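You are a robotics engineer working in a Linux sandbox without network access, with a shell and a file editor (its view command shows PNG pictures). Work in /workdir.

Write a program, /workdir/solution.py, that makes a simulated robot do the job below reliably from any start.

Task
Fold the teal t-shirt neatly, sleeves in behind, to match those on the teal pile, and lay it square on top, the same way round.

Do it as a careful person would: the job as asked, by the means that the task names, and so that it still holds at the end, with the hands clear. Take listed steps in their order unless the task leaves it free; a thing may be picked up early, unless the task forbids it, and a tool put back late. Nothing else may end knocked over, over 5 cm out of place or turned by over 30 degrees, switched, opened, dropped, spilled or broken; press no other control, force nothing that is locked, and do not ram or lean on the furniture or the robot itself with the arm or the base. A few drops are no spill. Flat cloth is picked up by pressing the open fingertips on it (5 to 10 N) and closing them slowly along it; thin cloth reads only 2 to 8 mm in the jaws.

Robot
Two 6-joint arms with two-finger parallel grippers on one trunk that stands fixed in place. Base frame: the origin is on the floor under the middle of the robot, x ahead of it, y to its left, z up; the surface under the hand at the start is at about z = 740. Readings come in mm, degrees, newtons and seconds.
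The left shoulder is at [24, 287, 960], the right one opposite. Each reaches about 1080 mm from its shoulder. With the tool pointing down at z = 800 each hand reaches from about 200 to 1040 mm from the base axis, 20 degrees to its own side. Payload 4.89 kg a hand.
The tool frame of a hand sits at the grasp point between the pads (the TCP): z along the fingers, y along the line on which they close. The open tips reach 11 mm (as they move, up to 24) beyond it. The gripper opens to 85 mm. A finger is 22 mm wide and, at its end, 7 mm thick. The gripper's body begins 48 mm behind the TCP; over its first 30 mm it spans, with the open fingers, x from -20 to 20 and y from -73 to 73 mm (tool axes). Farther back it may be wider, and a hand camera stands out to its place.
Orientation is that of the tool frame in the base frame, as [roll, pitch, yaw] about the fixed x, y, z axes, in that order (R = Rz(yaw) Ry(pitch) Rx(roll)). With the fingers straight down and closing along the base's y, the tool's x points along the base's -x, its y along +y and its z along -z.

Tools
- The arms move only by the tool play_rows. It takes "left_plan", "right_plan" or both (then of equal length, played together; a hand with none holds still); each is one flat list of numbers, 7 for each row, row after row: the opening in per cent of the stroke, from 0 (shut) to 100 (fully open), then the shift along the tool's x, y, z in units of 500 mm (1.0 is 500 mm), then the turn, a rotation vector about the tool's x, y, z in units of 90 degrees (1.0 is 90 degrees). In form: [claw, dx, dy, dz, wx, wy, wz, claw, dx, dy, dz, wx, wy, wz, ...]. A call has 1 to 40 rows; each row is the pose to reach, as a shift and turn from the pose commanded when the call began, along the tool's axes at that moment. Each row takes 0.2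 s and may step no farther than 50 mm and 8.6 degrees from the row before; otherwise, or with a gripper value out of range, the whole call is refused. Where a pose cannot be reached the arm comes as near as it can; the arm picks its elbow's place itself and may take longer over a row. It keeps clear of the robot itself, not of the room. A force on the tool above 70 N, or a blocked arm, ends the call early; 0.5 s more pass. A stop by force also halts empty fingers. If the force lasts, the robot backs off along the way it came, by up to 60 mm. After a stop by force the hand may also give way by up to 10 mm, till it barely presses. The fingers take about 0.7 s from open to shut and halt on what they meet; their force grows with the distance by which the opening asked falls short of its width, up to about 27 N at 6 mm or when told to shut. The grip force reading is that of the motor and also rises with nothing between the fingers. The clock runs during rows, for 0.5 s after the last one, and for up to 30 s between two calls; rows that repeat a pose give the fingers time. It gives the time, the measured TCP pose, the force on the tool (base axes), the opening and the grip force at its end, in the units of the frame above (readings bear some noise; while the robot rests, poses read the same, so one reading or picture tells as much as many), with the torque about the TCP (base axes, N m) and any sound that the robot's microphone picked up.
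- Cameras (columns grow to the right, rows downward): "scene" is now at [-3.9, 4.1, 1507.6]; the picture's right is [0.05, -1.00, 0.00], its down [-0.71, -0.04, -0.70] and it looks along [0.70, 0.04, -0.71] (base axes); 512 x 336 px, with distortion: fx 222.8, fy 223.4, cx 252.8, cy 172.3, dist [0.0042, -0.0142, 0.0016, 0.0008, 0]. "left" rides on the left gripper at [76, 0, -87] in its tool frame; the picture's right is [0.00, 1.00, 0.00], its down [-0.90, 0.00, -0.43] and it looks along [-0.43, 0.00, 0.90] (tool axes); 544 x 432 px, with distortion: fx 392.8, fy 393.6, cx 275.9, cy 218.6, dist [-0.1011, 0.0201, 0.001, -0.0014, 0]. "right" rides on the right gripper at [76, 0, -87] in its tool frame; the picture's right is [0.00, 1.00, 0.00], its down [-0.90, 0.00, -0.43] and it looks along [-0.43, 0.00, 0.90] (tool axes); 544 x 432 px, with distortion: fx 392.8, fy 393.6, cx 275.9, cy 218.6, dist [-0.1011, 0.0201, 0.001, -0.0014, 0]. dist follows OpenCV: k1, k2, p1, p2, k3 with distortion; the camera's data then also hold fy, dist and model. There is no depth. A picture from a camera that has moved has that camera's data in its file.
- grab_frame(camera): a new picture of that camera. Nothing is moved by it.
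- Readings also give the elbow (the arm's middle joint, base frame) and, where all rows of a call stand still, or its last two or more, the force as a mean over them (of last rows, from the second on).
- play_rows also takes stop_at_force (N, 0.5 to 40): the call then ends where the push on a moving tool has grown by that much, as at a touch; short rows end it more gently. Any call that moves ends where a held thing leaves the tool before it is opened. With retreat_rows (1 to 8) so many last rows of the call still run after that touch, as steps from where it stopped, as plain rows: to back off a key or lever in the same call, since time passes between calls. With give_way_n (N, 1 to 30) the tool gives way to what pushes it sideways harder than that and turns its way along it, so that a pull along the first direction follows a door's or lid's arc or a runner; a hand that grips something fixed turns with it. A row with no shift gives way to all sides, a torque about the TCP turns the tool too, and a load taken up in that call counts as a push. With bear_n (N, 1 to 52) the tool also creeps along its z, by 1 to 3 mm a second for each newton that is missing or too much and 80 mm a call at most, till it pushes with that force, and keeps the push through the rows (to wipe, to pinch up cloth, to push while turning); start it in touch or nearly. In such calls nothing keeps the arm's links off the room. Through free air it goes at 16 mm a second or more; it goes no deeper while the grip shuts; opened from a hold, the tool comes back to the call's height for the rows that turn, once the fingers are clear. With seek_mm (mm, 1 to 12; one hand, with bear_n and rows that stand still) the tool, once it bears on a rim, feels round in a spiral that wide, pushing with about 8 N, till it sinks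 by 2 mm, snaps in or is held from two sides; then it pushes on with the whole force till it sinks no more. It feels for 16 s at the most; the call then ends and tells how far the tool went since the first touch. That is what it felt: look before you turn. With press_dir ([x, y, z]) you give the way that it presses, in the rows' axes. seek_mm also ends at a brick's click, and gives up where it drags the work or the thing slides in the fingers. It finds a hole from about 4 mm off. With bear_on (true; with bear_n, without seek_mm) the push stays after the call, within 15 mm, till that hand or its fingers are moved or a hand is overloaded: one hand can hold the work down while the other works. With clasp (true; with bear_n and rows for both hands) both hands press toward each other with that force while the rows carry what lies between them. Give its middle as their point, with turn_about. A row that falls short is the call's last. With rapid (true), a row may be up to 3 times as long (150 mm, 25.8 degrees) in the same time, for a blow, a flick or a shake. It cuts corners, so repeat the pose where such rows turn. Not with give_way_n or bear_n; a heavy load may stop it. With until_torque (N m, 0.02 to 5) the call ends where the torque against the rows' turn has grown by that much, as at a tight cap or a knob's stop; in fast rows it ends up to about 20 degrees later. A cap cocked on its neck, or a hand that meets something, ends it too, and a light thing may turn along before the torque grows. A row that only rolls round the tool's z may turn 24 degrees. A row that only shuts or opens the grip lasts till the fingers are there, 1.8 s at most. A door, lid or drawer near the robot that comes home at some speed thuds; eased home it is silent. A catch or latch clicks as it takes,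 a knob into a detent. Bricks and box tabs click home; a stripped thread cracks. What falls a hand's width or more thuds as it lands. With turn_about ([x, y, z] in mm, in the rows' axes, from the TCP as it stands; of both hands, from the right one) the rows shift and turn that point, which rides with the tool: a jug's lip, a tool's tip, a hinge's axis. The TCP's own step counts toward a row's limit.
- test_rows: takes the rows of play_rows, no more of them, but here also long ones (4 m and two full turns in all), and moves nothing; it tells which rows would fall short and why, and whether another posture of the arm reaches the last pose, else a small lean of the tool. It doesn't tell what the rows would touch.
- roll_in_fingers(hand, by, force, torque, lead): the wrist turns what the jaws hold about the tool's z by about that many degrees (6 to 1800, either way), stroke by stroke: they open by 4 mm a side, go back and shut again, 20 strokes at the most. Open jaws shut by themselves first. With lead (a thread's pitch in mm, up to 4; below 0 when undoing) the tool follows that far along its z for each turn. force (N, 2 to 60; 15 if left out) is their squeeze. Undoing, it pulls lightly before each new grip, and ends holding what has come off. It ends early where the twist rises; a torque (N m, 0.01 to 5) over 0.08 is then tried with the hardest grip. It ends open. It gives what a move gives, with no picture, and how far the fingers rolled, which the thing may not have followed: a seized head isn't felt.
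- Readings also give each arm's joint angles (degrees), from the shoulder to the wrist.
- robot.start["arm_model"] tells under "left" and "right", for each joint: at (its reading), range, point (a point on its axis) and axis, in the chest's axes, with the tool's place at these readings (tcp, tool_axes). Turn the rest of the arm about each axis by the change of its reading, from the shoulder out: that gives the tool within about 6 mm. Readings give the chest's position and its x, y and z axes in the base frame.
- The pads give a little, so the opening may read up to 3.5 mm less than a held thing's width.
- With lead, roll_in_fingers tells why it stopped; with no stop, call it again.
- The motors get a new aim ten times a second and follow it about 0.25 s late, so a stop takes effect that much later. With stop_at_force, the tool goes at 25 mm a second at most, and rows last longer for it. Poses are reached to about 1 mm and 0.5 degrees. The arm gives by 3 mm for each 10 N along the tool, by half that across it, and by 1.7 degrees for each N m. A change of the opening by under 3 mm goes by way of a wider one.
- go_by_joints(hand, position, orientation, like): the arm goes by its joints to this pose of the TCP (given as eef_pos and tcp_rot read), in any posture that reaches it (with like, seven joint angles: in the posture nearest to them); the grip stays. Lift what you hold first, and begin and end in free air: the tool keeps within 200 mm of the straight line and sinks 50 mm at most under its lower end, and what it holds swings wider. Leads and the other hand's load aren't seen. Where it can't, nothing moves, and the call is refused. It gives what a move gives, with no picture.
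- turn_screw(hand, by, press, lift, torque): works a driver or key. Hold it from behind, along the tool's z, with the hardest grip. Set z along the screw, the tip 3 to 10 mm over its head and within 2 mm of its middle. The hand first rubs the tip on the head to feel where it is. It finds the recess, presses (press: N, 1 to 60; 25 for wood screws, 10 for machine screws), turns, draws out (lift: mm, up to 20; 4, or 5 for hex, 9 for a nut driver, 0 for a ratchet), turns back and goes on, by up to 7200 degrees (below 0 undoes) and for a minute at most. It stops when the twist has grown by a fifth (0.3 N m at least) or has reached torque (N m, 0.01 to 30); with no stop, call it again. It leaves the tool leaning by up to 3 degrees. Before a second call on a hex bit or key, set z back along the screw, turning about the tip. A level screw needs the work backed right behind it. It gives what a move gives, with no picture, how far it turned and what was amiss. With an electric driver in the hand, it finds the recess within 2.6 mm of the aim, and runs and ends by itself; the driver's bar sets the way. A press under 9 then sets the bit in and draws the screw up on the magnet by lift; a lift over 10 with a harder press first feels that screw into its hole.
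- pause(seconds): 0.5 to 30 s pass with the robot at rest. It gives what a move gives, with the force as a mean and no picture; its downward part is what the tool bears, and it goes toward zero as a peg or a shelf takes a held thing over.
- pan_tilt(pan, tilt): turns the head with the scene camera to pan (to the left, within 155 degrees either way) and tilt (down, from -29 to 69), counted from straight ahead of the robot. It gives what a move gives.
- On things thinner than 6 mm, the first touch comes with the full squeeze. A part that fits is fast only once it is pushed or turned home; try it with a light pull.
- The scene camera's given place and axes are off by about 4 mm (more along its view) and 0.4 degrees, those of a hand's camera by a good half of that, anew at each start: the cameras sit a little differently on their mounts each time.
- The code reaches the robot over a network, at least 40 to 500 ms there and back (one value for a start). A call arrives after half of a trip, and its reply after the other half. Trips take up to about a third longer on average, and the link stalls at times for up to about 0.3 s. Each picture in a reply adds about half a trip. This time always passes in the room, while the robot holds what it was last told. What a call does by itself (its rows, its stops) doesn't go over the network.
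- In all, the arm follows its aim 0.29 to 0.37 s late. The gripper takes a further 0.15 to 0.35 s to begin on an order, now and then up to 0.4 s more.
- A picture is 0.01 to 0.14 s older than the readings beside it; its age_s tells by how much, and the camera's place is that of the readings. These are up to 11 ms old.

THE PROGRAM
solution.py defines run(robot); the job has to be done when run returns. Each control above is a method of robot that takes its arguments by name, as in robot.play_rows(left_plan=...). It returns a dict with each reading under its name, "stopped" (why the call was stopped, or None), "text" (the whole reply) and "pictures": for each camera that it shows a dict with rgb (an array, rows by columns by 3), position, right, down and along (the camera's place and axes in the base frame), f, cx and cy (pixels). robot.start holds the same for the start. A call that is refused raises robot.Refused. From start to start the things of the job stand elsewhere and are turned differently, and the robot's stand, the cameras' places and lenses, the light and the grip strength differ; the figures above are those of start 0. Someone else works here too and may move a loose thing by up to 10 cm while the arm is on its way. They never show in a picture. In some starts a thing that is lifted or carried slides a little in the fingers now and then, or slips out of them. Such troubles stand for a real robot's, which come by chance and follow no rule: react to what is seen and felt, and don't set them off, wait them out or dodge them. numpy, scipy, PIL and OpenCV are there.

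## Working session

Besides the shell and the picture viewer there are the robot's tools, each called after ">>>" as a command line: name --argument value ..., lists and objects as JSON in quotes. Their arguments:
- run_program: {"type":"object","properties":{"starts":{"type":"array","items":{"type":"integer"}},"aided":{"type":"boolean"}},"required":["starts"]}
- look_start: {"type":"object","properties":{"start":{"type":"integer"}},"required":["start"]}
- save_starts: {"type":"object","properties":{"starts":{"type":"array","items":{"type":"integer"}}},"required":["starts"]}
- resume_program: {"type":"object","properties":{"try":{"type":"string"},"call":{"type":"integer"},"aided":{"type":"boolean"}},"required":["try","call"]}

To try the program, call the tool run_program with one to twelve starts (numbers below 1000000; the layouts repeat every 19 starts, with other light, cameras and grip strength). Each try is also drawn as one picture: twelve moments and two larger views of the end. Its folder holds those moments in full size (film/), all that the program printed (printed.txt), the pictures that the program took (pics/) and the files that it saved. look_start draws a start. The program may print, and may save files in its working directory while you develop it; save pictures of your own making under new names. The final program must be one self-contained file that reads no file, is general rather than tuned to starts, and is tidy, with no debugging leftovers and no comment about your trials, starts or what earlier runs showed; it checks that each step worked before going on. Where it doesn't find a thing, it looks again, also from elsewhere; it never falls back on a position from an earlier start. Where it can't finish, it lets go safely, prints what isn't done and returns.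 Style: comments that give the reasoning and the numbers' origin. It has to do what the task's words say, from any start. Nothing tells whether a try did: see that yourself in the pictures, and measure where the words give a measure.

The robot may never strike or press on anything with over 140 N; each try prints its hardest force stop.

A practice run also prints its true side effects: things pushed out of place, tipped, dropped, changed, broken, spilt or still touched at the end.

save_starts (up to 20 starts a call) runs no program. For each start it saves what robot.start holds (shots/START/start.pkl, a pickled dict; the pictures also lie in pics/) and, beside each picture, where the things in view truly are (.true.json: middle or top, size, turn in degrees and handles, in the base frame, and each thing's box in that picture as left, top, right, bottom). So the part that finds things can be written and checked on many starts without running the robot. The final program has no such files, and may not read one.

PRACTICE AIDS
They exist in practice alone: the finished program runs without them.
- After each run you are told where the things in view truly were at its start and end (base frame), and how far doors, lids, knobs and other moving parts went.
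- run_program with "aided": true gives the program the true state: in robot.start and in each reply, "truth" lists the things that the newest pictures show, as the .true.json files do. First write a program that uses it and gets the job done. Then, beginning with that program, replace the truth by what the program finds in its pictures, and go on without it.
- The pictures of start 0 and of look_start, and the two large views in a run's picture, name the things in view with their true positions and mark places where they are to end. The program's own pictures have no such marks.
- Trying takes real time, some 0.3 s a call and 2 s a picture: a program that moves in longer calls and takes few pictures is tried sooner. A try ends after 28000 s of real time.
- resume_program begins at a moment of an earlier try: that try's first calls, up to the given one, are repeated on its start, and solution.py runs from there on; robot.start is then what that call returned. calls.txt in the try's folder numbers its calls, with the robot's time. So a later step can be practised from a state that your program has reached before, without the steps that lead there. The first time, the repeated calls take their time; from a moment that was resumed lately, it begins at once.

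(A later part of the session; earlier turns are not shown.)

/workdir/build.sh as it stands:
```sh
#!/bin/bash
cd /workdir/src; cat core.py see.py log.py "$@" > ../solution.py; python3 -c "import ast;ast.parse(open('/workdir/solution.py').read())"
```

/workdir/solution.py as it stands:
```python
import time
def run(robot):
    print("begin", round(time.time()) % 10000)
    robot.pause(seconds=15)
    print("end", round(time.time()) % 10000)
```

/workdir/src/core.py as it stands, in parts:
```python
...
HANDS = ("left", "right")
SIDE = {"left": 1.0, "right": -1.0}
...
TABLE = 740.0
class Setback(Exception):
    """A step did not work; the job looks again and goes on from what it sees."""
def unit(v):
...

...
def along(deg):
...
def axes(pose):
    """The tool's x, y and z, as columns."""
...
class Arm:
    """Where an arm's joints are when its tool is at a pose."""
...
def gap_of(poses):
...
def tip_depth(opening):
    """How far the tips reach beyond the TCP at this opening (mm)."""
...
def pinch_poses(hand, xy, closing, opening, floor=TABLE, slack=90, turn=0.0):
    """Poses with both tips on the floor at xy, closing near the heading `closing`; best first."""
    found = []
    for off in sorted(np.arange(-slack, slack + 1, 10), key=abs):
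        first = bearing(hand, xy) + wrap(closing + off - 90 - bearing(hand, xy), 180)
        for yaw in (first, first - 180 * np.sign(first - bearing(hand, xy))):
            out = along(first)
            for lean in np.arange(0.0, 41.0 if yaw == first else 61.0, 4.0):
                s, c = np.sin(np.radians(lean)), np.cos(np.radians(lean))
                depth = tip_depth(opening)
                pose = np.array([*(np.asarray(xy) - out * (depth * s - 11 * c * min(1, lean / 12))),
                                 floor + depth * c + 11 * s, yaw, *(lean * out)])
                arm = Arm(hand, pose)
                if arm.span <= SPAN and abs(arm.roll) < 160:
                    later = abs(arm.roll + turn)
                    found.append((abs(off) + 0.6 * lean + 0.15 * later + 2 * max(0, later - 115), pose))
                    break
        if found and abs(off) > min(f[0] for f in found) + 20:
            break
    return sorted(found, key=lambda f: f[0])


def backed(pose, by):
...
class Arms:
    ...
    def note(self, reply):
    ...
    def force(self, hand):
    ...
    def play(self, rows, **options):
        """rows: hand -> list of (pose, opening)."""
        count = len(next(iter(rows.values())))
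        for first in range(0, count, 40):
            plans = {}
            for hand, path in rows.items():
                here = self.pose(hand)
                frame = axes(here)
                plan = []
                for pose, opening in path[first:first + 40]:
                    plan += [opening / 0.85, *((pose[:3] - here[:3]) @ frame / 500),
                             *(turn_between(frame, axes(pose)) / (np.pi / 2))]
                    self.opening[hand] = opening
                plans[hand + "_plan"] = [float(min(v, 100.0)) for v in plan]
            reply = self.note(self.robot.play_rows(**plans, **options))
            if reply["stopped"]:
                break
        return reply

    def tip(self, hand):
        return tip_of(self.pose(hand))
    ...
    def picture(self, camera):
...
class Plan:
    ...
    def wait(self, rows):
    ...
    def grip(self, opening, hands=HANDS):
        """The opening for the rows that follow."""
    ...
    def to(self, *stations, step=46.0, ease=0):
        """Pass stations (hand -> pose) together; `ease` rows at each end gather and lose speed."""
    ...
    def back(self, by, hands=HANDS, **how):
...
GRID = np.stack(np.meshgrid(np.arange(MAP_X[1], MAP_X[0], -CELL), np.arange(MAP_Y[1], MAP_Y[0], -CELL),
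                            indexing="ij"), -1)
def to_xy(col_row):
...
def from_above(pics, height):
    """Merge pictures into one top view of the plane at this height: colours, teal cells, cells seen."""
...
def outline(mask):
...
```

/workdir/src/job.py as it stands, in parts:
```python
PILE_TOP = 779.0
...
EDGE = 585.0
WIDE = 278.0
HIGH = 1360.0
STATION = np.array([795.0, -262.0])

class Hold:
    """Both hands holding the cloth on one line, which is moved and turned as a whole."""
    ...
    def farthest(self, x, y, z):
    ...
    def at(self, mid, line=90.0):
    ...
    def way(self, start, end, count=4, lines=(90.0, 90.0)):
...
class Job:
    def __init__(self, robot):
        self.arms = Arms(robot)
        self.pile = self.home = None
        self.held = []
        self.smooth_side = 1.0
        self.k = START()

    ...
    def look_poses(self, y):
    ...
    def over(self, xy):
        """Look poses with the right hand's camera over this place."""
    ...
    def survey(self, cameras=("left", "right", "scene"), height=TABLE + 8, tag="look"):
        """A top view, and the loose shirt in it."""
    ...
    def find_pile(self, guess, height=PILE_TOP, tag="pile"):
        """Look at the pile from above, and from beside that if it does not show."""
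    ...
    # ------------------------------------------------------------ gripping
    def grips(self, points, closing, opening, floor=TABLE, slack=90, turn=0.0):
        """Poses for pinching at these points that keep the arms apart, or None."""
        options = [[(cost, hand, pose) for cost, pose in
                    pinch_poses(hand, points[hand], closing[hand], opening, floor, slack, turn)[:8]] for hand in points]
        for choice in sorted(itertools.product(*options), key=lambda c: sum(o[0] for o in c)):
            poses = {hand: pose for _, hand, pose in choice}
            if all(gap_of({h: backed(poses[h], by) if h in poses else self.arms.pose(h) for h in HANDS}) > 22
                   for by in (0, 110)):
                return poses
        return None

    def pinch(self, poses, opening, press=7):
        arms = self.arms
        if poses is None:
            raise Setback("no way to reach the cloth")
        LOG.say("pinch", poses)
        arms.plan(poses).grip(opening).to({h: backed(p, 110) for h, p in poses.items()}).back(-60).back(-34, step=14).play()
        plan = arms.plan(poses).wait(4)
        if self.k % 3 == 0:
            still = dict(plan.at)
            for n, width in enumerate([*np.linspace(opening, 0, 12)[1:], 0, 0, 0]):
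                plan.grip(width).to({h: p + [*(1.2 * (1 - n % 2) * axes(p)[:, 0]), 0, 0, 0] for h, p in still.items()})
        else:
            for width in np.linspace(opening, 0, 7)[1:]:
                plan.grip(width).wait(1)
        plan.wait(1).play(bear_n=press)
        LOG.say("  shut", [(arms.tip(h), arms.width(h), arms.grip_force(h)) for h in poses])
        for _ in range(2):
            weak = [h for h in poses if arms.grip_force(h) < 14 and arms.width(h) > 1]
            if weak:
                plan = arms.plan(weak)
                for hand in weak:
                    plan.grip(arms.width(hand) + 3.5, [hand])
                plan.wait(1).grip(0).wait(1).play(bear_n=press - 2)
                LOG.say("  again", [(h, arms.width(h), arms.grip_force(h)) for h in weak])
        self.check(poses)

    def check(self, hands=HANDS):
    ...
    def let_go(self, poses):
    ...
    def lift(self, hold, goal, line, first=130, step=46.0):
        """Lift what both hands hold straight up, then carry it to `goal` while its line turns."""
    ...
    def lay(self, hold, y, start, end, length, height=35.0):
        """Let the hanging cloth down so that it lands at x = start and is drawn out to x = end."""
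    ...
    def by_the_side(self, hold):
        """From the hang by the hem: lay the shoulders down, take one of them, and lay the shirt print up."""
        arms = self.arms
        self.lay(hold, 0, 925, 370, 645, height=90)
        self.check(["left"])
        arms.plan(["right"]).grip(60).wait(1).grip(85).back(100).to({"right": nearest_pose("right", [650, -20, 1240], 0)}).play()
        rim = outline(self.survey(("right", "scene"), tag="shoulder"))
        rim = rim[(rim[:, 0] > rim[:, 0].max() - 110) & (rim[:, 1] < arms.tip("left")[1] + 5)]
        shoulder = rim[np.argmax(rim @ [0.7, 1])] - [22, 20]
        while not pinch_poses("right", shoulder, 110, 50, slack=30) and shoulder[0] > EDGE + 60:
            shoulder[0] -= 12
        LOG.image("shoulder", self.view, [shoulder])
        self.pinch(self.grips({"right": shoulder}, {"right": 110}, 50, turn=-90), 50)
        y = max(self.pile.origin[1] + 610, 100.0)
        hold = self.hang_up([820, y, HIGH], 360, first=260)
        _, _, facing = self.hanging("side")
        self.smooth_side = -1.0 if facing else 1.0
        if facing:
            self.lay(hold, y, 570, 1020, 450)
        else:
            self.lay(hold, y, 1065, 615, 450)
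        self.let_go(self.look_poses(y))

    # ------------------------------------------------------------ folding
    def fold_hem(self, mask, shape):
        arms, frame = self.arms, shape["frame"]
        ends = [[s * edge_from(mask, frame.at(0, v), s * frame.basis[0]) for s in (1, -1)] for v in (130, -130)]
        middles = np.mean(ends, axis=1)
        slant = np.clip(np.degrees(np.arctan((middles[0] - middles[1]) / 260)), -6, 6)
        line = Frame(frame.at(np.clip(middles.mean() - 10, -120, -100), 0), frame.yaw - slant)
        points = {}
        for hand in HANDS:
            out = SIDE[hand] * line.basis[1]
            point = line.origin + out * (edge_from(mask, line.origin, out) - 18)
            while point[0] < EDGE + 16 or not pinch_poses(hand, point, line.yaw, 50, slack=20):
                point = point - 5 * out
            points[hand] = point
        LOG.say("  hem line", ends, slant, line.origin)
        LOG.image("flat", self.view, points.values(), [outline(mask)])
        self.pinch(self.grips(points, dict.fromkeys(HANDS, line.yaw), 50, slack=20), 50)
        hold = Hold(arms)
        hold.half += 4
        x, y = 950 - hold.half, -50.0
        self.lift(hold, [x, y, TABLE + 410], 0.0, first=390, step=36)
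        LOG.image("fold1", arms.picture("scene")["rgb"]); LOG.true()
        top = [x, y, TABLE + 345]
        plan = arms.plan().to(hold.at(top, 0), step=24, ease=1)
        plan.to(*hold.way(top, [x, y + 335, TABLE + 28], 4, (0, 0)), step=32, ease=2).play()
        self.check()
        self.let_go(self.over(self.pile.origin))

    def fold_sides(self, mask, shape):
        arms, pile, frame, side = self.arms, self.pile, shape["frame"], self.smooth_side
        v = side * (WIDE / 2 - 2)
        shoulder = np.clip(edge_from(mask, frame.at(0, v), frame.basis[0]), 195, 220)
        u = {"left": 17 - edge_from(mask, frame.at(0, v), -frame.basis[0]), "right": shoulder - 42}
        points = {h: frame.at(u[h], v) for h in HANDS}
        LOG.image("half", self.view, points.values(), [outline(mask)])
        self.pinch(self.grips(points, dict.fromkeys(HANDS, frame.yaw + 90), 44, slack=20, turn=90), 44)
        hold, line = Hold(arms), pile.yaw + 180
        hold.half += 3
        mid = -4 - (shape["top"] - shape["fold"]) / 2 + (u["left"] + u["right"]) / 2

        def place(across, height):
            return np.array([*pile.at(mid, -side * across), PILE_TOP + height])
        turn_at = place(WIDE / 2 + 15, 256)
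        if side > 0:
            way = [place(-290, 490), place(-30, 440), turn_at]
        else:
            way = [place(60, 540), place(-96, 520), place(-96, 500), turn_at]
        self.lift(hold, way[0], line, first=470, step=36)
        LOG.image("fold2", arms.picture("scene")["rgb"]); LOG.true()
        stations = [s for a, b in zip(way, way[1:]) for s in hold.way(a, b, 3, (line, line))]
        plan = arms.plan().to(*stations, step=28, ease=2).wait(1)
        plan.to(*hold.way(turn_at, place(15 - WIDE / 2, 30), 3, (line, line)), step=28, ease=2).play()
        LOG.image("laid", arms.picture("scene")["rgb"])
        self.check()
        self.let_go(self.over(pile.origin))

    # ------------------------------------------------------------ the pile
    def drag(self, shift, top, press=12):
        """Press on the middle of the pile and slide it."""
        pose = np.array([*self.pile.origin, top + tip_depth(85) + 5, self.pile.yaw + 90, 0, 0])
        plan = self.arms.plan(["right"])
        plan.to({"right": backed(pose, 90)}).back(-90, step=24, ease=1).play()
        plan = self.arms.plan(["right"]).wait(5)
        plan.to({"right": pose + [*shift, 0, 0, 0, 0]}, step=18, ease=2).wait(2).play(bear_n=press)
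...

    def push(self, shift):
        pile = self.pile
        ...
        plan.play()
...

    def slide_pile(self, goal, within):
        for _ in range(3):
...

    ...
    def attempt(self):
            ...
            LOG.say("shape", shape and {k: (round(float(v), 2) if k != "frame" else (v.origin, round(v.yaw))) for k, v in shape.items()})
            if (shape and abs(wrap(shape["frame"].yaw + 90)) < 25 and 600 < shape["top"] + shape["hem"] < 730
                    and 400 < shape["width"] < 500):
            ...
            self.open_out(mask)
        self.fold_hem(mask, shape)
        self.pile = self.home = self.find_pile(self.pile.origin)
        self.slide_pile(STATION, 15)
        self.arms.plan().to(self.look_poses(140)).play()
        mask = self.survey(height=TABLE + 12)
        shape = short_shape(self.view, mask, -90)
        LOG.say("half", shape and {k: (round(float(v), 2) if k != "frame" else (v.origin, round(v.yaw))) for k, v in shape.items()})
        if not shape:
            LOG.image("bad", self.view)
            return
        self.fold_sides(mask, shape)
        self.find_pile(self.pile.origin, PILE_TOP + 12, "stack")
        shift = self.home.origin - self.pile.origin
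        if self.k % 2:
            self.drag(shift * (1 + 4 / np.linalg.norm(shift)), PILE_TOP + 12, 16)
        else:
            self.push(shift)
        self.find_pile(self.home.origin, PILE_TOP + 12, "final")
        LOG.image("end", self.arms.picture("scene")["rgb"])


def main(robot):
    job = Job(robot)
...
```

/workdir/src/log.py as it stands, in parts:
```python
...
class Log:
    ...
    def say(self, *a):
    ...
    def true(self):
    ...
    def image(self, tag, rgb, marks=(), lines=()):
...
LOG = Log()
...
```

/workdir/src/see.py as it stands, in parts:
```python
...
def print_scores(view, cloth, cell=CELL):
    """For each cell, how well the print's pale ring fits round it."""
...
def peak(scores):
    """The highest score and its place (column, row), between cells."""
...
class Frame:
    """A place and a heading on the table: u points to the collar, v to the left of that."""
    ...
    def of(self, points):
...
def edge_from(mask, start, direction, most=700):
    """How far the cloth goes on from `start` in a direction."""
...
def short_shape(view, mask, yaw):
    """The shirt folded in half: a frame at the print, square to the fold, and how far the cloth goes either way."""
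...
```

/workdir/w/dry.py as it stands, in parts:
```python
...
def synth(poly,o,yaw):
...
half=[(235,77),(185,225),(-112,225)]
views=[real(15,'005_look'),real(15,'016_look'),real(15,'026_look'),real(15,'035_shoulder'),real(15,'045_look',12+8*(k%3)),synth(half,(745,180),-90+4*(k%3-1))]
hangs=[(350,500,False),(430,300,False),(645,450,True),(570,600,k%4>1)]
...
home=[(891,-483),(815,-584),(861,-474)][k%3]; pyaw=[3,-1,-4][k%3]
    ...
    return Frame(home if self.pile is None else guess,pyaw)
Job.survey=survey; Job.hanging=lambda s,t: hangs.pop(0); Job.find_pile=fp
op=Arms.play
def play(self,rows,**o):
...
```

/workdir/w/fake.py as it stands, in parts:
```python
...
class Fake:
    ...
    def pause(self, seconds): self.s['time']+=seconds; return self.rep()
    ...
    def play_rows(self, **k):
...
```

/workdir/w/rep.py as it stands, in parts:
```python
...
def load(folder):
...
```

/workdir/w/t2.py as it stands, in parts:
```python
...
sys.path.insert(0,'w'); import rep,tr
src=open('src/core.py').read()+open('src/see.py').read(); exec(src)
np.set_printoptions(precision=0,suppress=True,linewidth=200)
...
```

```bash
cd /workdir && cp src/job.py w/job_009.py && python3 - <<'EOF'
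import re
s=open('src/job.py').read()
# fast pinch everywhere
s=s.replace('''        plan = arms.plan(poses).wait(4)
        if self.k % 3 == 0:
            still = dict(plan.at)
            for n, width in enumerate([*np.linspace(opening, 0, 12)[1:], 0, 0, 0]):
                plan.grip(width).to({h: p + [*(1.2 * (1 - n % 2) * axes(p)[:, 0]), 0, 0, 0] for h, p in still.items()})
        else:
            for width in np.linspace(opening, 0, 7)[1:]:
                plan.grip(width).wait(1)
''','''        plan = arms.plan(poses).wait(4)
        still = dict(plan.at)
        for n, width in enumerate([*np.linspace(opening, 0, 12)[1:], 0, 0, 0]):
            plan.grip(width).to({h: p + [*(1.2 * (1 - n % 2) * axes(p)[:, 0]), 0, 0, 0] for h, p in still.items()})
''')
s=s.replace("WIDE = 278.0","WIDE = 268.0").replace("STATION = np.array([795.0, -262.0])","STATION = np.array([795.0, -200.0])\nBENCH = 250.0\nOVERSHOOT = 28.0")
s=s.replace("self.lay(hold, y, 1065, 615, 450)","self.lay(hold, y, 1065, 565, 450)")
s=s.replace("        self.smooth_side = -1.0 if facing else 1.0\n","").replace("        self.smooth_side = 1.0\n","")
a=s.index("    # ------------------------------------------------------------ folding"); b=s.index("    # ------------------------------------------------------------ the pile")
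s=s[:a]+'''    # ------------------------------------------------------------ folding
    def fold_hem(self, mask, shape):
        frame = shape["frame"]
        ends = [[s * edge_from(mask, frame.at(0, v), s * frame.basis[0]) for s in (1, -1)] for v in (130, -130)]
        middles = np.mean(ends, axis=1)
        slant = np.clip(np.degrees(np.arctan((middles[0] - middles[1]) / 260)), -6, 6)
        line = Frame(frame.at(np.clip(middles.mean() - 10, -118, -104), 0), frame.yaw - slant)
        LOG.say("  hem line", ends, slant, line.origin)
        self.fold_across(mask, line)

    def fold_across(self, mask, line):
        arms, points = self.arms, {}
        for hand in HANDS:
            out = SIDE[hand] * line.basis[1]
            point = line.origin + out * min(edge_from(mask, line.origin, out) - 18, 195)
            while point[0] < EDGE + 16 or not pinch_poses(hand, point, line.yaw, 50, slack=10):
                point = point - 5 * out
            points[hand] = point
        LOG.image("flat", self.view, points.values(), [outline(mask)])
        self.pinch(self.grips(points, dict.fromkeys(HANDS, line.yaw), 50, slack=20, turn=90), 50)
        hold = Hold(arms)
        y = BENCH + line.of(hold.mid[:2])[1]
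        hold.half += 4
        x = hold.farthest(975, y, TABLE + 345)
        self.lift(hold, [x - 25, y, TABLE + 410], 90.0, first=390, step=36)
        top = [x, y, TABLE + 345]
        plan = arms.plan().to(hold.at(top), step=24, ease=1)
        plan.to(*hold.way(top, [x - 335, y, TABLE + 28]), step=32, ease=2).play()
        self.check()
        self.let_go(self.over(self.pile.origin))

    def pinch_side(self, frame, v, fold, floor):
        points = {"left": frame.at(20 - fold, v), "right": frame.at(140, v)}
        LOG.image("side", self.view, points.values())
        self.pinch(self.grips(points, dict.fromkeys(HANDS, frame.yaw + 90), 44, floor, slack=20), 44)
        hold = Hold(self.arms)
        hold.half += 3
        return hold

    def lay_side(self, hold, stations):
        """Carry a side's fold line through stations (u, v, height) over the pile and let it go."""
        line = self.pile.yaw + 180
        places = [np.array([*self.pile.at(u, v), PILE_TOP + height]) for u, v, height in stations]
        self.arms.plan().to(*hold.way(hold.mid, places[0], 3, (hold.line, line)),
                            *(s for a, b in zip(places[:-2], places[1:-1]) for s in hold.way(a, b, 3, (line, line))),
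                            step=30, ease=2).play()
        LOG.image("fold", self.arms.picture("scene")["rgb"]); LOG.true()
        self.check()
        self.arms.plan().to(*hold.way(*places[-2:], 3, (line, line)), step=24, ease=2).play()
        self.check()
        self.let_go(self.over(self.pile.origin))

    def fold_right(self, shape):
        frame = shape["frame"]
        hold = self.pinch_side(frame, -WIDE / 2, shape["fold"], TABLE)
        u = frame.of(hold.mid[:2])[0] - 6 - (shape["top"] - shape["fold"]) / 2
        end = OVERSHOOT - WIDE / 2 - 20
        here = self.pile.of(hold.mid[:2])
        self.lay_side(hold, [(here[0], here[1] - 30, 190), (u, end + 235, 245), (u, end, 28)])

    def fold_left(self, fold, peel=180):
        pile = self.pile
        pic = self.arms.picture("right")
        self.view, cloth, _ = from_above([pic], PILE_TOP + 12)
        LOG.keep("right", [pic]); LOG.true()
        score, cell = peak(print_scores(self.view, cloth) * (np.linalg.norm(GRID - pile.origin, axis=-1) < 200))
        frame = Frame(to_xy(cell), pile.yaw)
        LOG.say("  print on pile", round(score, 2), pile.of(frame.origin))
        hold = self.pinch_side(frame, WIDE / 2, fold, PILE_TOP)
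        u, v = pile.of(hold.mid[:2])
        self.lay_side(hold, [(u, v - peel + 15, peel), (u, WIDE / 2 + 4 - OVERSHOOT, 28)])

'''+s[b:]
a=s.index("        self.fold_hem(mask, shape)\n"); b=s.index("def main(robot)")
s=s[:a]+'''        self.fold_hem(mask, shape)
        self.pile = self.home = self.find_pile(self.pile.origin)
        self.finish()

    def finish(self):
        self.slide_pile(STATION, 15)
        self.arms.plan().to(self.look_poses(BENCH - 60)).play()
        mask = self.survey(height=TABLE + 12)
        shape = short_shape(self.view, mask, 0)
        LOG.say("half", shape and {k: (round(float(v), 2) if k != "frame" else (v.origin, round(v.yaw))) for k, v in shape.items()})
        if not shape:
            LOG.image("bad", self.view)
            return
        self.fold_right(shape)
        self.fold_left(shape["fold"])
        self.find_pile(self.pile.origin, PILE_TOP + 12, "stack")
        self.push(self.home.origin - self.pile.origin)
        self.find_pile(self.home.origin, PILE_TOP + 12, "final")
        LOG.image("end", self.arms.picture("scene")["rgb"])


'''+s[b:]
s=s.replace("and 600 < shape","and 570 < shape")
a=s.index("    def push(self, shift):"); b=s.index("    def slide_pile(")
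s=s[:a]+'''    def push(self, shift, lean=14.0, low=3.0, step=14):
        pile = self.pile
        local = pile.basis @ shift
        s, c = np.sin(np.radians(lean)), np.cos(np.radians(lean))
        touch = pile.at(143 * local[0] / local[1], 141 + 11 * c + tip_depth(85) * s)
        pose = np.array([*touch, TABLE + low + 11 * s + tip_depth(85) * c, pile.yaw + 90, *(-lean * pile.basis[1])])
        start = pose + [*(-35 * unit(shift)), 0, 0, 0, 0]
        self.arms.plan(["right"]).to({"right": backed(start, 150)}).back(-100).back(-50, step=14).play()
        self.arms.plan(["right"]).to({"right": pose + [*shift, 0, 0, 0, 0]}, step=step, ease=3).wait(1).play()
        LOG.say("  pushed", self.arms.tip("right"), self.arms.force("right"))
        plan = self.arms.plan(["right"])
        plan.to({"right": plan.at["right"] + [*(20 * pile.basis[1]), 0, 0, 0, 0]}).back(130, step=30).play()

'''+s[b:]
open('src/job.py','w').write(s)
c=open('src/core.py').read()
c=c.replace('''        for first in range(0, count, 40):''','''        size = -(-count // -(-count // 32))
        for first in range(0, count, size):''').replace("path[first:first + 40]","path[first:first + size]")
c=c.replace('''            reply = self.note(self.robot.play_rows(**plans, **options))
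''','''            try:
                reply = self.note(self.robot.play_rows(**plans, **options))
            except self.robot.Refused as why:
                self.note(self.robot.pause(seconds=0.5))
                raise Setback("a move was refused: %s" % why)
''')
open('src/core.py','w').write(c)
d=open('w/dry.py').read()
d=d.replace("synth(half,(745,180),-90+4*(k%3-1))","synth(half,(720,250),4*(k%3-1))")
d=d.replace("Job.survey=survey;","""fl=Job.fold_left
def fold_left(self,*a,**k):
    global from_above
    keep=from_above; from_above=lambda p,h:(*synth(half,self.pile.at(-68,-20),self.pile.yaw),None)
    try: fl(self,*a,**k)
    finally: from_above=keep
Job.fold_left=fold_left
Job.survey=survey;""")
open('w/dry.py','w').write(d)
EOF
./build.sh job.py && for k in 0 1 2; do python3 w/dry.py $k; done; sed -n '/hem line/,$p' /tmp/dry_start0/log.txt | cut -c1-220; grep -h '!!\|SETBACK\|Error' /tmp/dry_start[12]/log.txt
```

```text
EXC IndexError: pop from empty list
cpu 0.9
EXC IndexError: pop from empty list
cpu 0.9
EXC IndexError: pop from empty list
cpu 0.9
[27 t=102 r=1]   hem line [[202.0, -407.0], [225.0, -401.0]] -3.192034993364389 [812.6 134.5]
[27 t=102 r=1] pinch {'left': array([1009. ,  146.9,  762.9,    3.6,   24. ,    1.5]), 'right': array([618. , 122.2, 760.2,   3.6,   0. ,   0. ])}
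[27 t=102 r=1]       17 gap/span/roll/low/wall/lean [ 52. 787.  31. 758. 112.  24.]
[28 t=106 r=1]       19 gap/span/roll/low/wall/lean [ 77. 787.  31. 758. 188.  24.]
[29 t=110 r=1]   shut [(array([1010.6,  147. ,  759.2]), 4.0, 25.0), (array([618. , 122.2, 756.2]), 4.0, 25.0)]
[29 t=110 r=1]       26 gap/span/roll/low/wall/lean [ 78. 785.  79. 770. 103.  51.]
[30 t=116 r=1]       21 gap/span/roll/low/wall/lean [259. 784.  79. 770. 107.  51.]
[31 t=121 r=1]   let go [(array([640. , 452.5, 768. ]), 4.0, 25.0), (array([640.,  51., 768.]), 4.0, 25.0)]
[31 t=121 r=1]       20 gap/span/roll/low/wall/lean [ 259.  773.   73.  770. -141.    6.]
[32 t=126 r=1]       1 gap/span/roll/low/wall/lean [ 454.  773.   15.  902. -141.    6.]
[33 t=127 r=1]       17 gap/span/roll/low/wall/lean [ 453.  762.  107.  777. -166.    6.]
[34 t=131 r=1]       26 gap/span/roll/low/wall/lean [ 426.  752.  107.  777. -166.    0.]
[35 t=137 r=1]   dragged [ 793.7 -196.2  775. ] [0.3 1.  0. ]
[35 t=137 r=1]       4 gap/span/roll/low/wall/lean [392. 752.  86. 800.  36.   0.]
[36 t=139 r=1]       12 gap/span/roll/low/wall/lean [324. 763.  78. 898.  33.   0.]
[37 t=142 r=1]       4 gap/span/roll/low/wall/lean [309. 780.  23. 902.  80.   6.]
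[38 t=144 r=1] half {'frame': (array([720., 250.]), -4), 'top': 237.0, 'fold': 112.0, 'rough': 0.96, 'width': 453.0}
[38 t=144 r=1] SETBACK no way to reach the cloth
[38 t=144 r=1]   let go [(array([ 670.,  380., 1240.]), 85.0, 25.0), (array([ 650.,  -20., 1240.]), 85.0, 25.0)]
[38 t=144 r=1]    !! 9 gap/span/roll/low/wall/lean [289. 806.  23. 902. 113.   6.]
[39 t=146 r=1]       17 gap/span/roll/low/wall/lean [302. 756.  86. 777.  34.   5.]
[40 t=151 r=1]       26 gap/span/roll/low/wall/lean [ 442.  738.  107.  777. -169.    0.]
[41 t=157 r=1]   dragged [ 892.3 -486.8  775. ] [0.3 1.  0. ]
[41 t=157 r=1]       4 gap/span/roll/low/wall/lean [ 453.  743.  107.  800. -169.    0.]
[42 t=158 r=1]       12 gap/span/roll/low/wall/lean [ 453.  773.   99.  898. -167.    6.]
[43 t=161 r=1] Traceback (most recent call last):
  File "<string>", line 633, in run
  File "<string>", line 1056, in main
  File "<string>", line 1020, in attempt
  File "/workdir/w/dry.py", line 20, in survey
    self.view,cloth=views.pop(0)
                    ~~~~~~~~~^^^
IndexError: pop from empty list

[43 t=161 r=1] end
[27 t=102 r=1]    !! 17 gap/span/roll/low/wall/lean [ 33. 783.  30. 758. 206.  28.]
[38 t=145 r=1] SETBACK no way to reach the cloth
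[38 t=145 r=1]    !! 9 gap/span/roll/low/wall/lean [289. 806.  23. 902. 214.   6.]
IndexError: pop from empty list
[38 t=143 r=1] SETBACK no way to reach the cloth
[38 t=143 r=1]    !! 9 gap/span/roll/low/wall/lean [289. 806.  23. 902. 104.   6.]
IndexError: pop from empty list
```

```bash
cd /workdir && cat > w/t.py <<'EOF'
import numpy as np
exec(open('/workdir/src/core.py').read())
np.set_printoptions(precision=0,suppress=True,linewidth=200)
def pp(xy,yaw,lean,opening=44,floor=740):
    out=along(yaw); s,c=np.sin(np.radians(lean)),np.cos(np.radians(lean)); d=tip_depth(opening)
    return np.array([*(np.asarray(xy)-out*(d*s-11*c*np.clip(lean/12,-1,1))),floor+d*c+11*abs(s),yaw,*(lean*out)])
for y in (116,60,0,-75,-330):
  for near,far in (('left','right'),('right','left')):
    print('y',y,'near',near)
    for ln in (0,-10,-20):
        row=[]
        for yn in (0,180):
          for lf in (0,10,20):
            P={near:pp((628,y),yn,ln if yn==0 else -ln),far:pp((860,y),0,lf)}
            A={h:Arm(h,p) for h,p in P.items()}
            g=min(gap_of({h:backed(p,b) for h,p in P.items()}) for b in (0,110))
            row.append(f"{g:4.0f}/{max(a.span for a in A.values()):.0f}/{A[near].roll:4.0f}")
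        print('   lean near',ln,*row)
EOF
python3 w/t.py
```

```text
y 116 near left
   lean near 0   50/855/  16    4/825/  16  -32/793/  16   40/855/-164    4/825/-164  -32/793/-164
   lean near -10   -1/855/  15  -31/825/  15  -54/793/  15   -1/855/-165  -31/825/-165  -54/793/-165
   lean near -20  -40/855/  13  -61/825/  13  -85/793/  13  -40/855/-167  -61/825/-167  -85/793/-167
y 116 near right
   lean near 0   34/746/ -33  -18/712/ -33  -60/676/ -33   34/746/ 147  -18/712/ 147  -60/676/ 147
   lean near -10  -22/746/ -32  -60/712/ -32  -65/700/ -32  -22/746/ 148  -60/712/ 148  -65/700/ 148
   lean near -20  -64/746/ -29  -74/737/ -29  -85/737/ -29  -64/746/ 151  -74/737/ 151  -85/737/ 151
y 60 near left
   lean near 0   45/824/  21   -2/793/  21  -37/760/  21   40/824/-159   -2/793/-159  -37/760/-159
   lean near -10   -6/824/  19  -38/793/  19  -57/760/  19   -6/824/-161  -38/793/-161  -57/760/-161
   lean near -20  -45/824/  18  -63/793/  18  -85/760/  18  -45/824/-162  -63/793/-162  -85/760/-162
y 60 near right
   lean near 0   37/768/ -30  -13/735/ -30  -52/700/ -30   37/768/ 150  -13/735/ 150  -52/700/ 150
   lean near -10  -17/768/ -28  -53/735/ -28  -62/700/ -28  -17/768/ 152  -53/735/ 152  -62/700/ 152
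   lean near -20  -58/768/ -26  -70/735/ -26  -85/702/ -26  -58/768/ 154  -70/735/ 154  -85/702/ 154
y 0 near left
   lean near 0   41/795/  26   -8/763/  26  -45/728/  26   40/795/-154   -8/763/-154  -45/728/-154
   lean near -10  -12/795/  24  -45/763/  24  -60/728/  24  -12/795/-156  -45/763/-156  -60/728/-156
   lean near -20  -52/795/  22  -67/763/  22  -85/728/  22  -52/795/-158  -67/763/-158  -85/728/-158
y 0 near right
   lean near 0   41/795/ -26   -8/763/ -26  -45/728/ -26   40/795/ 154   -8/763/ 154  -45/728/ 154
   lean near -10  -12/795/ -24  -45/763/ -24  -60/728/ -24  -12/795/ 156  -45/763/ 156  -60/728/ 156
   lean near -20  -52/795/ -22  -67/763/ -22  -85/728/ -22  -52/795/ 158  -67/763/ 158  -85/728/ 158
y -75 near left
   lean near 0   36/762/  31  -14/729/  31  -54/693/  31   36/762/-149  -14/729/-149  -54/693/-149
   lean near -10  -19/762/  29  -55/729/  29  -63/693/  29  -19/762/-151  -55/729/-151  -63/693/-151
   lean near -20  -60/762/  26  -71/729/  26  -85/711/  26  -60/762/-154  -71/729/-154  -85/711/-154
y -75 near right
   lean near 0   47/832/ -20   -0/801/ -20  -36/769/ -20   40/832/ 160   -0/801/ 160  -36/769/ 160
   lean near -10   -5/832/ -18  -36/801/ -18  -56/769/ -18   -5/832/ 162  -36/801/ 162  -56/769/ 162
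   lean near -20  -44/832/ -16  -63/801/ -16  -85/769/ -16  -44/832/ 164  -63/801/ 164  -85/769/ 164
y -330 near left
   lean near 0   29/832/  45  -24/832/  45  -75/832/  45   29/832/-135  -24/832/-135  -75/832/-135
   lean near -10  -28/856/  43  -75/856/  43  -73/856/  43  -28/856/-137  -75/856/-137  -73/856/-137
   lean near -20  -79/887/  40  -81/887/  40  -85/887/  40  -79/887/-140  -81/887/-140  -85/887/-140
y -330 near right
   lean near 0   67/989/   5   23/963/   5  -14/935/   5   40/989/-175   14/963/-175  -14/935/-175
   lean near -10   18/989/   4  -13/963/   4  -45/935/   4   14/989/-176  -15/963/-176  -45/935/-176
   lean near -20  -23/989/   4  -52/963/   4  -85/935/   4  -23/989/-176  -52/963/-176  -85/935/-176
```

```bash
cd /workdir && python3 - <<'EOF'
c=open('src/core.py').read()
c=c.replace('''                    found.append((abs(off) + 0.6 * lean + 0.15 * later + 2 * max(0, later - 115), pose))
                    break
''','''                    found.append((abs(off) + 0.6 * lean + 0.15 * later + 2 * max(0, later - 115), pose))
                    if not steeper or lean >= 28:
                        break
''').replace("floor=TABLE, slack=90, turn=0.0):\n    \"\"\"Poses with both","floor=TABLE, slack=90, turn=0.0, steeper=False):\n    \"\"\"Poses with both")
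open('src/core.py','w').write(c)
s=open('src/job.py').read()
a=s.index("        options = [[(cost, hand, pose)"); b=s.index("        for choice in sorted")
s=s[:a]+'''        inner = min(points, key=lambda h: points[h][0])
        options = [[(cost, hand, pose) for cost, pose in
                    pinch_poses(hand, points[hand], closing[hand], opening, floor, slack, turn, hand == inner)[:20]]
                   for hand in points]
'''+s[b:]
s=s.replace("BENCH = 250.0","BENCH = 220.0").replace('frame.at(20 - fold, v), "right": frame.at(140, v)','frame.at(18 - fold, v), "right": frame.at(146, v)').replace("[795.0, -200.0]","[795.0, -210.0]")
open('src/job.py','w').write(s)
EOF
sed -i 's/(720,250)/(720,220)/' w/dry.py; ./build.sh job.py && for k in 0 1 2; do python3 w/dry.py $k; done; sed -n '/half/,$p' /tmp/dry_start0/log.txt | cut -c1-220; grep -h '!!\|SETBACK\|Error\|pinch' /tmp/dry_start[12]/log.txt | tail -22| cut -c1-200
```

```text
t 202
cpu 1.1
t 205
cpu 1.2
t 200
cpu 1.1
[38 t=144 r=1] half {'frame': (array([720., 220.]), -4), 'top': 237.0, 'fold': 112.0, 'rough': 0.96, 'width': 453.0}
[38 t=144 r=1] pinch {'left': array([619.2,  92.6, 761.9,  -3.9,   4. ,  -0.3]), 'right': array([862.9,  75.9, 763. ,  -3.9,  12. ,  -0.8])}
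[38 t=144 r=1]    !! 16 gap/span/roll/low/wall/lean [ 24. 793.  29. 760. 111.  12.]
[39 t=148 r=1]    !! 19 gap/span/roll/low/wall/lean [ 34. 793.  29. 760. 174.  12.]
[40 t=152 r=1]   shut [(array([619.5,  92.6, 757.9]), 4.0, 25.0), (array([863.7,  75.9, 759.1]), 4.0, 25.0)]
[40 t=152 r=1]    !! 15 gap/span/roll/low/wall/lean [ 40. 790.  36. 769.  70.  20.]
[42 t=156 r=1]       16 gap/span/roll/low/wall/lean [ 52. 775.  47. 808. -36.  18.]
[43 t=160 r=1]   let go [(array([ 638.8, -344.4,  807. ]), 4.0, 25.0), (array([ 889.2, -331.2,  807. ]), 4.0, 25.0)]
[43 t=160 r=1]       20 gap/span/roll/low/wall/lean [ 65. 775.  47. 808. -36.  18.]
[45 t=165 r=1]   print on pile 0.76 [-66.1 -19.1]
[45 t=165 r=1] pinch {'left': array([ 629.1, -103.6,  800.1,    3. ,    0. ,    0. ]), 'right': array([868.8, -91. , 800.1,   3. ,   0. ,   0. ])}
[45 t=165 r=1]    !! 16 gap/span/roll/low/wall/lean [ 30. 787.  36. 798.  49.   0.]
[46 t=169 r=1]       19 gap/span/roll/low/wall/lean [ 40. 769.  36. 798.  88.   0.]
[47 t=174 r=1]   shut [(array([ 629.1, -103.6,  796.1]), 4.0, 25.0), (array([868.8, -91. , 796.1]), 4.0, 25.0)]
[47 t=174 r=1]       10 gap/span/roll/low/wall/lean [ 46. 785.  44. 805.  13.  12.]
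[49 t=177 r=1]       12 gap/span/roll/low/wall/lean [ 69. 778.  44. 809.  15.  12.]
[50 t=180 r=1]   let go [(array([ 626.4, -108.7,  807. ]), 4.0, 25.0), (array([872. , -95.8, 807. ]), 4.0, 25.0)]
[50 t=180 r=1]       17 gap/span/roll/low/wall/lean [ 91. 798.  35. 809.  49.  12.]
[51 t=184 r=1]       1 gap/span/roll/low/wall/lean [334. 760.   9. 902.  58.   0.]
[52 t=185 r=1]       19 gap/span/roll/low/wall/lean [142. 752.  68. 738.  67.  14.]
[53 t=190 r=1]       28 gap/span/roll/low/wall/lean [271. 752.  92. 738.   7.  14.]
[54 t=196 r=1]   pushed [ 841.2 -335.9  736.9] [0.3 1.  0. ]
[54 t=196 r=1]       6 gap/span/roll/low/wall/lean [419. 752.  91. 738.  16.  14.]
[55 t=198 r=1]       12 gap/span/roll/low/wall/lean [ 423.  773.   82.  896. -141.   13.]
[57 t=202 r=1] end
[15 t=52 r=1] pinch {'left': array([954.8,  52.4, 762.4, -19.7,  15.1,  -5.4]), 'right': array([ 619.8, -143.8,  760.2, -114.5,    0. ,    0. ])}
[21 t=77 r=1] pinch {'right': array([829.7, 203.1, 762.9,  20. ,  22.6,   8.2])}
[27 t=102 r=1] pinch {'left': array([1017.4,  146.8,  763. ,    3.6,   27.9,    1.8]), 'right': array([628. , 122.2, 760.2,   3.6,   0. ,   0. ])}
[27 t=102 r=1]    !! 17 gap/span/roll/low/wall/lean [ 33. 783.  30. 758. 206.  28.]
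[38 t=145 r=1] pinch {'left': array([632.4,  86. , 763. ,  -0. ,  12. ,  -0. ]), 'right': array([870.7,  86. , 763.4,   0. ,  16. ,   0. ])}
[38 t=145 r=1]    !! 16 gap/span/roll/low/wall/lean [ 29. 790.  26. 761. 212.  16.]
[39 t=149 r=1]    !! 19 gap/span/roll/low/wall/lean [ 33. 790.  25. 760. 279.  16.]
[40 t=154 r=1]    !! 15 gap/span/roll/low/wall/lean [ 38. 788.  30. 770. 169.  21.]
[45 t=167 r=1] pinch {'left': array([635.8, -91.9, 800.1,  -1. ,   0. ,  -0. ]), 'right': array([875.8, -96.1, 800.1,  -1. ,   0. ,  -0. ])}
[45 t=167 r=1]    !! 16 gap/span/roll/low/wall/lean [ 37. 791.  31. 798. 149.   0.]
[3 t=4 r=0] pinch {'left': array([744.8, 199.6, 760.2, -72.8,   0. ,  -0. ]), 'right': array([ 876.9, -235.1,  760.2,  108. ,    0. ,   -0. ])}
[9 t=29 r=0] pinch {'left': array([597.4, 489.9, 760.2,  98.9,   0. ,  -0. ]), 'right': array([862.2, -27.9, 760.2, -35.5,   0. ,  -0. ])}
[15 t=52 r=1] pinch {'left': array([954.8,  52.4, 762.4, -19.7,  15.1,  -5.4]), 'right': array([ 619.8, -143.8,  760.2, -114.5,    0. ,    0. ])}
[21 t=77 r=1] pinch {'right': array([829.7, 203.1, 762.9,  20. ,  22.6,   8.2])}
[27 t=101 r=1] pinch {'left': array([1023.3,  146.7,  762.9,    3.6,   31.9,    2. ]), 'right': array([637.7, 122.4, 760.9,   3.6,   4. ,   0.3])}
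[27 t=101 r=1]    !! 17 gap/span/roll/low/wall/lean [ 30. 778.  31. 758. 107.  32.]
[38 t=143 r=1] pinch {'left': array([638.4,  80.1, 763.6,   3.9,  20. ,   1.4]), 'right': array([877.9,  96.5, 763.6,   3.9,  20. ,   1.4])}
[38 t=143 r=1]    !! 16 gap/span/roll/low/wall/lean [ 35. 786.  26. 761. 110.  20.]
[39 t=147 r=1]    !! 19 gap/span/roll/low/wall/lean [ 37. 786.  25. 760. 173.  20.]
[40 t=152 r=1]    !! 15 gap/span/roll/low/wall/lean [ 39. 785.  27. 770.  57.  21.]
[45 t=165 r=1] pinch {'left': array([643.1, -84.8, 800.1,  -4. ,   0. ,  -0. ]), 'right': array([ 882.5, -101.5,  800.1,   -4. ,    0. ,   -0. ])}
[50 t=179 r=1]    !! 16 gap/span/roll/low/wall/lean [ 47. 806.  27. 809.  41.   0.]
```

```bash
cd /workdir && sed -i 's/- 18, 195)/- 18, 180)/' src/job.py && cat > src/exp.py <<'EOF'


def main(robot):
    job = Job(robot)
    job.pile = Frame([797, -261], 0); job.home = Frame([797, -489], 0)
    mask = job.survey(height=TABLE + 12)
    shape = short_shape(job.view, mask, -90)
    f = shape["frame"]
    job.fold_across(mask, Frame(f.at(18 - shape["fold"], 0), f.yaw))
    job.pile = job.find_pile(job.pile.origin)
    global STATION
    STATION = np.array([797.0, -225.0])
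    job.finish()
    print("t", round(job.arms.now["time"]))
EOF
./build.sh job.py exp.py
```

```text
(no output)
```

>>> resume_program --try "009_start24" --call 65 --aided true

```text
start 24: the program ran to its end; ended at 271 s after 43 calls; force stops 0; side effects: none; picture: runs/012_start24/film.png
truly, at the start (base frame, mm): teal t-shirt middle [837.0, -22.0, 761.0], its own corners (two of the hem, then the upper outer ends) [[675.0, -111.0, 742.0], [697.0, -167.0, 742.0], [916.0, -54.0, 786.0], [767.0, -50.0, 767.0]], the middle of its top edge [890.0, 144.0, 767.0], 24% lying open; folded teal t-shirt middle [799.0, -488.0, 769.0], turned -90.0 degrees; folded teal t-shirt middle [817.0, -496.0, 749.0], turned -92.0 degrees
truly, at the end (base frame, mm): teal t-shirt middle [776.0, -505.0, 794.0], its own corners (two of the hem, then the upper outer ends) [[825.0, -381.0, 783.0], [923.0, -546.0, 781.0], [792.0, -471.0, 780.0], [804.0, -423.0, 785.0]], the middle of its top edge [956.0, -488.0, 781.0], 28% lying open
t 270
```

```bash
cd /workdir; cut -c1-250 runs/012_start24/log.txt; python3 w/sheet.py 012 24 . 260; python3 - <<'EOF'
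import cv2,numpy as np
a=cv2.imread('/workdir/w/a.png'); W=a.shape[1]; h=W//2
cv2.imwrite('/workdir/w/a.png',np.vstack([a[:,:h],a[:,h:2*h]]))
EOF
```

```text
[3 t=0 r=2752]    true [[919.0, -20.0, 749.0], [596.0, 52.0, 651.0], [550.0, 147.0, 542.0], [982.0, 120.0, 741.0]] neck [705.0, -19.0, 742.0] open 0.42 top 772.0 box [[967.0, 295.0, 753.0], [552.0, 322.0, 705.0], [578.0, -9.0, 737.0], [932.0, -22.0, 
[3 t=0 r=2752] pinch {'left': array([903.4, 292.8, 760.2,  -1.9,   0. ,  -0. ]), 'right': array([603.6, 302.7, 760.2,  -1.9,   0. ,  -0. ])}
[5 t=173 r=2871]   shut [(array([902.4, 291.5, 748.3]), 4.0, 23.4), (array([600.2, 305.9, 748.6]), 6.3, 10.6)]
[6 t=174 r=2913]   again [('right', 4.9, 22.6)]
[7 t=180 r=3075]    true pile ([1367.0, -26.0, 1189.0], 42.0)
[8 t=185 r=3214]    true pile ([799.0, -259.0, 769.0], -90.0)
[8 t=185 r=3214]    true pile ([816.0, -267.0, 749.0], -92.0)
[8 t=185 r=3214]   let go [(array([641.6, 405.4, 768.9]), 3.3, 22.9), (array([642.1,  91.9, 767.4]), 3.5, 22.6)]
[11 t=193 r=3274] pile (array([ 796.7, -261. ]), 0.2)
[11 t=193 r=3274]    true [[943.0, 453.0, 742.0], [918.0, 44.0, 742.0], [802.0, 49.0, 741.0], [806.0, 475.0, 741.0]] neck [954.0, 214.0, 743.0] open 0.46 top 779.0 box [[943.0, 453.0, 742.0], [620.0, 464.0, 741.0], [635.0, 34.0, 747.0], [932.0, 33.0,
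[13 t=200 r=3294]    true pile ([802.0, -222.0, 767.0], -90.0)
[13 t=200 r=3294]    true pile ([820.0, -230.0, 749.0], -92.0)
[13 t=200 r=3294]   dragged [ 798.3 -223.7  766.3] [-0.2 -6.6 12.6]
[14 t=202 r=3299]    true pile ([802.0, -222.0, 769.0], -90.0)
[16 t=205 r=3307] pile (array([ 799.4, -223.6]), 0.1)
[16 t=205 r=3307]    true [[943.0, 453.0, 742.0], [918.0, 44.0, 742.0], [802.0, 49.0, 741.0], [806.0, 475.0, 741.0]] neck [954.0, 214.0, 743.0] open 0.46 top 779.0 box [[943.0, 453.0, 742.0], [620.0, 464.0, 741.0], [635.0, 34.0, 747.0], [932.0, 33.0,
[20 t=207 r=3318]    true [[943.0, 453.0, 742.0], [918.0, 44.0, 742.0], [802.0, 49.0, 741.0], [806.0, 475.0, 741.0]] neck [954.0, 214.0, 743.0] open 0.46 top 779.0 box [[943.0, 453.0, 742.0], [620.0, 464.0, 741.0], [635.0, 34.0, 747.0], [932.0, 33.0,
[20 t=207 r=3318] half {'frame': (array([708.6, 228. ]), 0), 'top': 243.0, 'fold': 93.9, 'rough': 5.32, 'width': 438.0}
[20 t=207 r=3318] pinch {'left': array([637.1,  94.2, 763.4,  -0.2,  16. ,  -0. ]), 'right': array([859. ,  93.6, 763.4,  -0.2,  16. ,  -0. ])}
[22 t=216 r=3510]   shut [(array([643.3,  93.9, 750.6]), 7.1, 12.4), (array([860.4,  94.7, 751. ]), 4.8, 22.2)]
[23 t=218 r=3566]   again [('left', 6.3, 22.5)]
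[25 t=223 r=3730]    true [[945.0, 41.0, 742.0], [926.0, -139.0, 921.0], [793.0, -141.0, 837.0], [818.0, 146.0, 745.0]] neck [962.0, -95.0, 897.0] open 0.24 top 1035.0 box [[818.0, 146.0, 745.0], [621.0, 44.0, 742.0], [654.0, -158.0, 996.0], [941.0, 
[26 t=227 r=3885]   let go [(array([ 650.6, -351.2,  808.6]), 5.6, 23.0), (array([ 872.9, -349.5,  808.3]), 4.3, 22.8)]
[28 t=232 r=3955]    true [[939.0, -5.0, 742.0], [920.0, -282.0, 781.0], [788.0, -208.0, 787.0], [809.0, 94.0, 745.0]] neck [960.0, -234.0, 781.0] open 0.4 top 830.0 box [[939.0, -5.0, 742.0], [616.0, -14.0, 744.0], [643.0, -368.0, 804.0], [943.0, -3
[28 t=232 r=3955]   print on pile 0.41 [-74.5 -12.3]
[28 t=232 r=3955] pinch {'left': array([ 648.8, -102.1,  800.1,    0.1,    0. ,    0. ]), 'right': array([ 870.7, -101.7,  800.1,    0.1,    0. ,    0. ])}
[30 t=241 r=4177]    true pile ([803.0, -223.0, 769.0], -89.0)
[30 t=241 r=4177]    true pile ([821.0, -230.0, 749.0], -92.0)
[30 t=241 r=4177]   shut [(array([652.6, -97.9, 788.2]), 6.5, 12.7), (array([871.5, -98.9, 787.4]), 3.8, 22.8)]
[31 t=243 r=4262]    true pile ([805.0, -225.0, 769.0], -88.0)
[31 t=243 r=4262]    true pile ([823.0, -230.0, 749.0], -91.0)
[31 t=243 r=4262]   again [('left', 4.8, 22.8)]
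[32 t=245 r=4470]    true pile ([807.0, -228.0, 769.0], -87.0)
[32 t=245 r=4470]    true pile ([823.0, -232.0, 749.0], -90.0)
[33 t=245 r=4479]    true [[825.0, -120.0, 785.0], [927.0, -282.0, 781.0], [792.0, -211.0, 784.0], [800.0, -165.0, 798.0]] neck [962.0, -268.0, 830.0] open 0.2 top 971.0 box [[820.0, -113.0, 781.0], [619.0, -214.0, 891.0], [654.0, -384.0, 803.0], [95
[34 t=249 r=4705]   let go [(array([ 651.2, -114.9,  808.4]), 4.2, 22.5), (array([ 873.6, -113. ,  806.6]), 3.8, 22.9)]
[37 t=254 r=4762] pile (array([ 802.6, -225.3]), 3.7)
[37 t=254 r=4762]    true [[823.0, -119.0, 784.0], [927.0, -282.0, 781.0], [793.0, -210.0, 780.0], [804.0, -162.0, 785.0]] neck [956.0, -223.0, 781.0] open 0.28 top 832.0 box [[926.0, -107.0, 797.0], [615.0, -112.0, 788.0], [654.0, -383.0, 804.0], [9
[39 t=265 r=4996]    true pile ([806.0, -487.0, 769.0], -88.0)
[39 t=265 r=4996]    true pile ([824.0, -489.0, 749.0], -91.0)
[39 t=265 r=4996]   pushed [ 798.6 -339.6  738.8] [-0.2  2.7 -0.5]
[42 t=270 r=5015] pile (array([ 801.1, -484.8]), 2.4)
[42 t=270 r=5015]    true [[825.0, -381.0, 783.0], [923.0, -546.0, 781.0], [792.0, -471.0, 780.0], [804.0, -423.0, 785.0]] neck [956.0, -488.0, 781.0] open 0.28 top 832.0 box [[929.0, -371.0, 797.0], [617.0, -368.0, 788.0], [648.0, -640.0, 803.0], [9
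[43 t=270 r=5016] end
```

View /workdir/w/a.png

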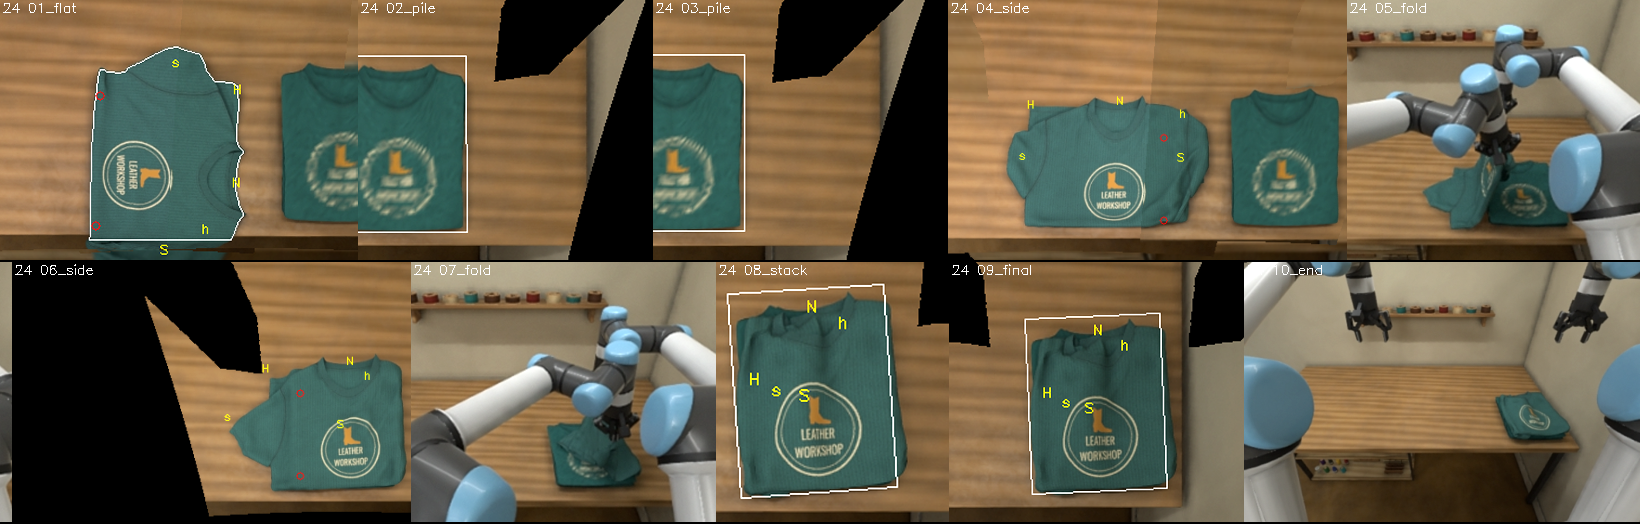

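```bash
cd /workdir && python3 - <<'EOF'
import pickle,glob,cv2,numpy as np
ims=[]
for f in ['d028_right','d037_stack']:
    p,t=pickle.load(open(f'runs/012_start24/{f}.pkl','rb')); im=p[0]['rgb'][::-1,::-1,::-1][70:,30:450]
    ims.append(cv2.resize(cv2.convertScaleAbs(im,alpha=1.5),None,fx=1.6,fy=1.6,interpolation=cv2.INTER_CUBIC))
cv2.imwrite('w/a.png',np.hstack(ims))
EOF
```

```text
(no output)
```

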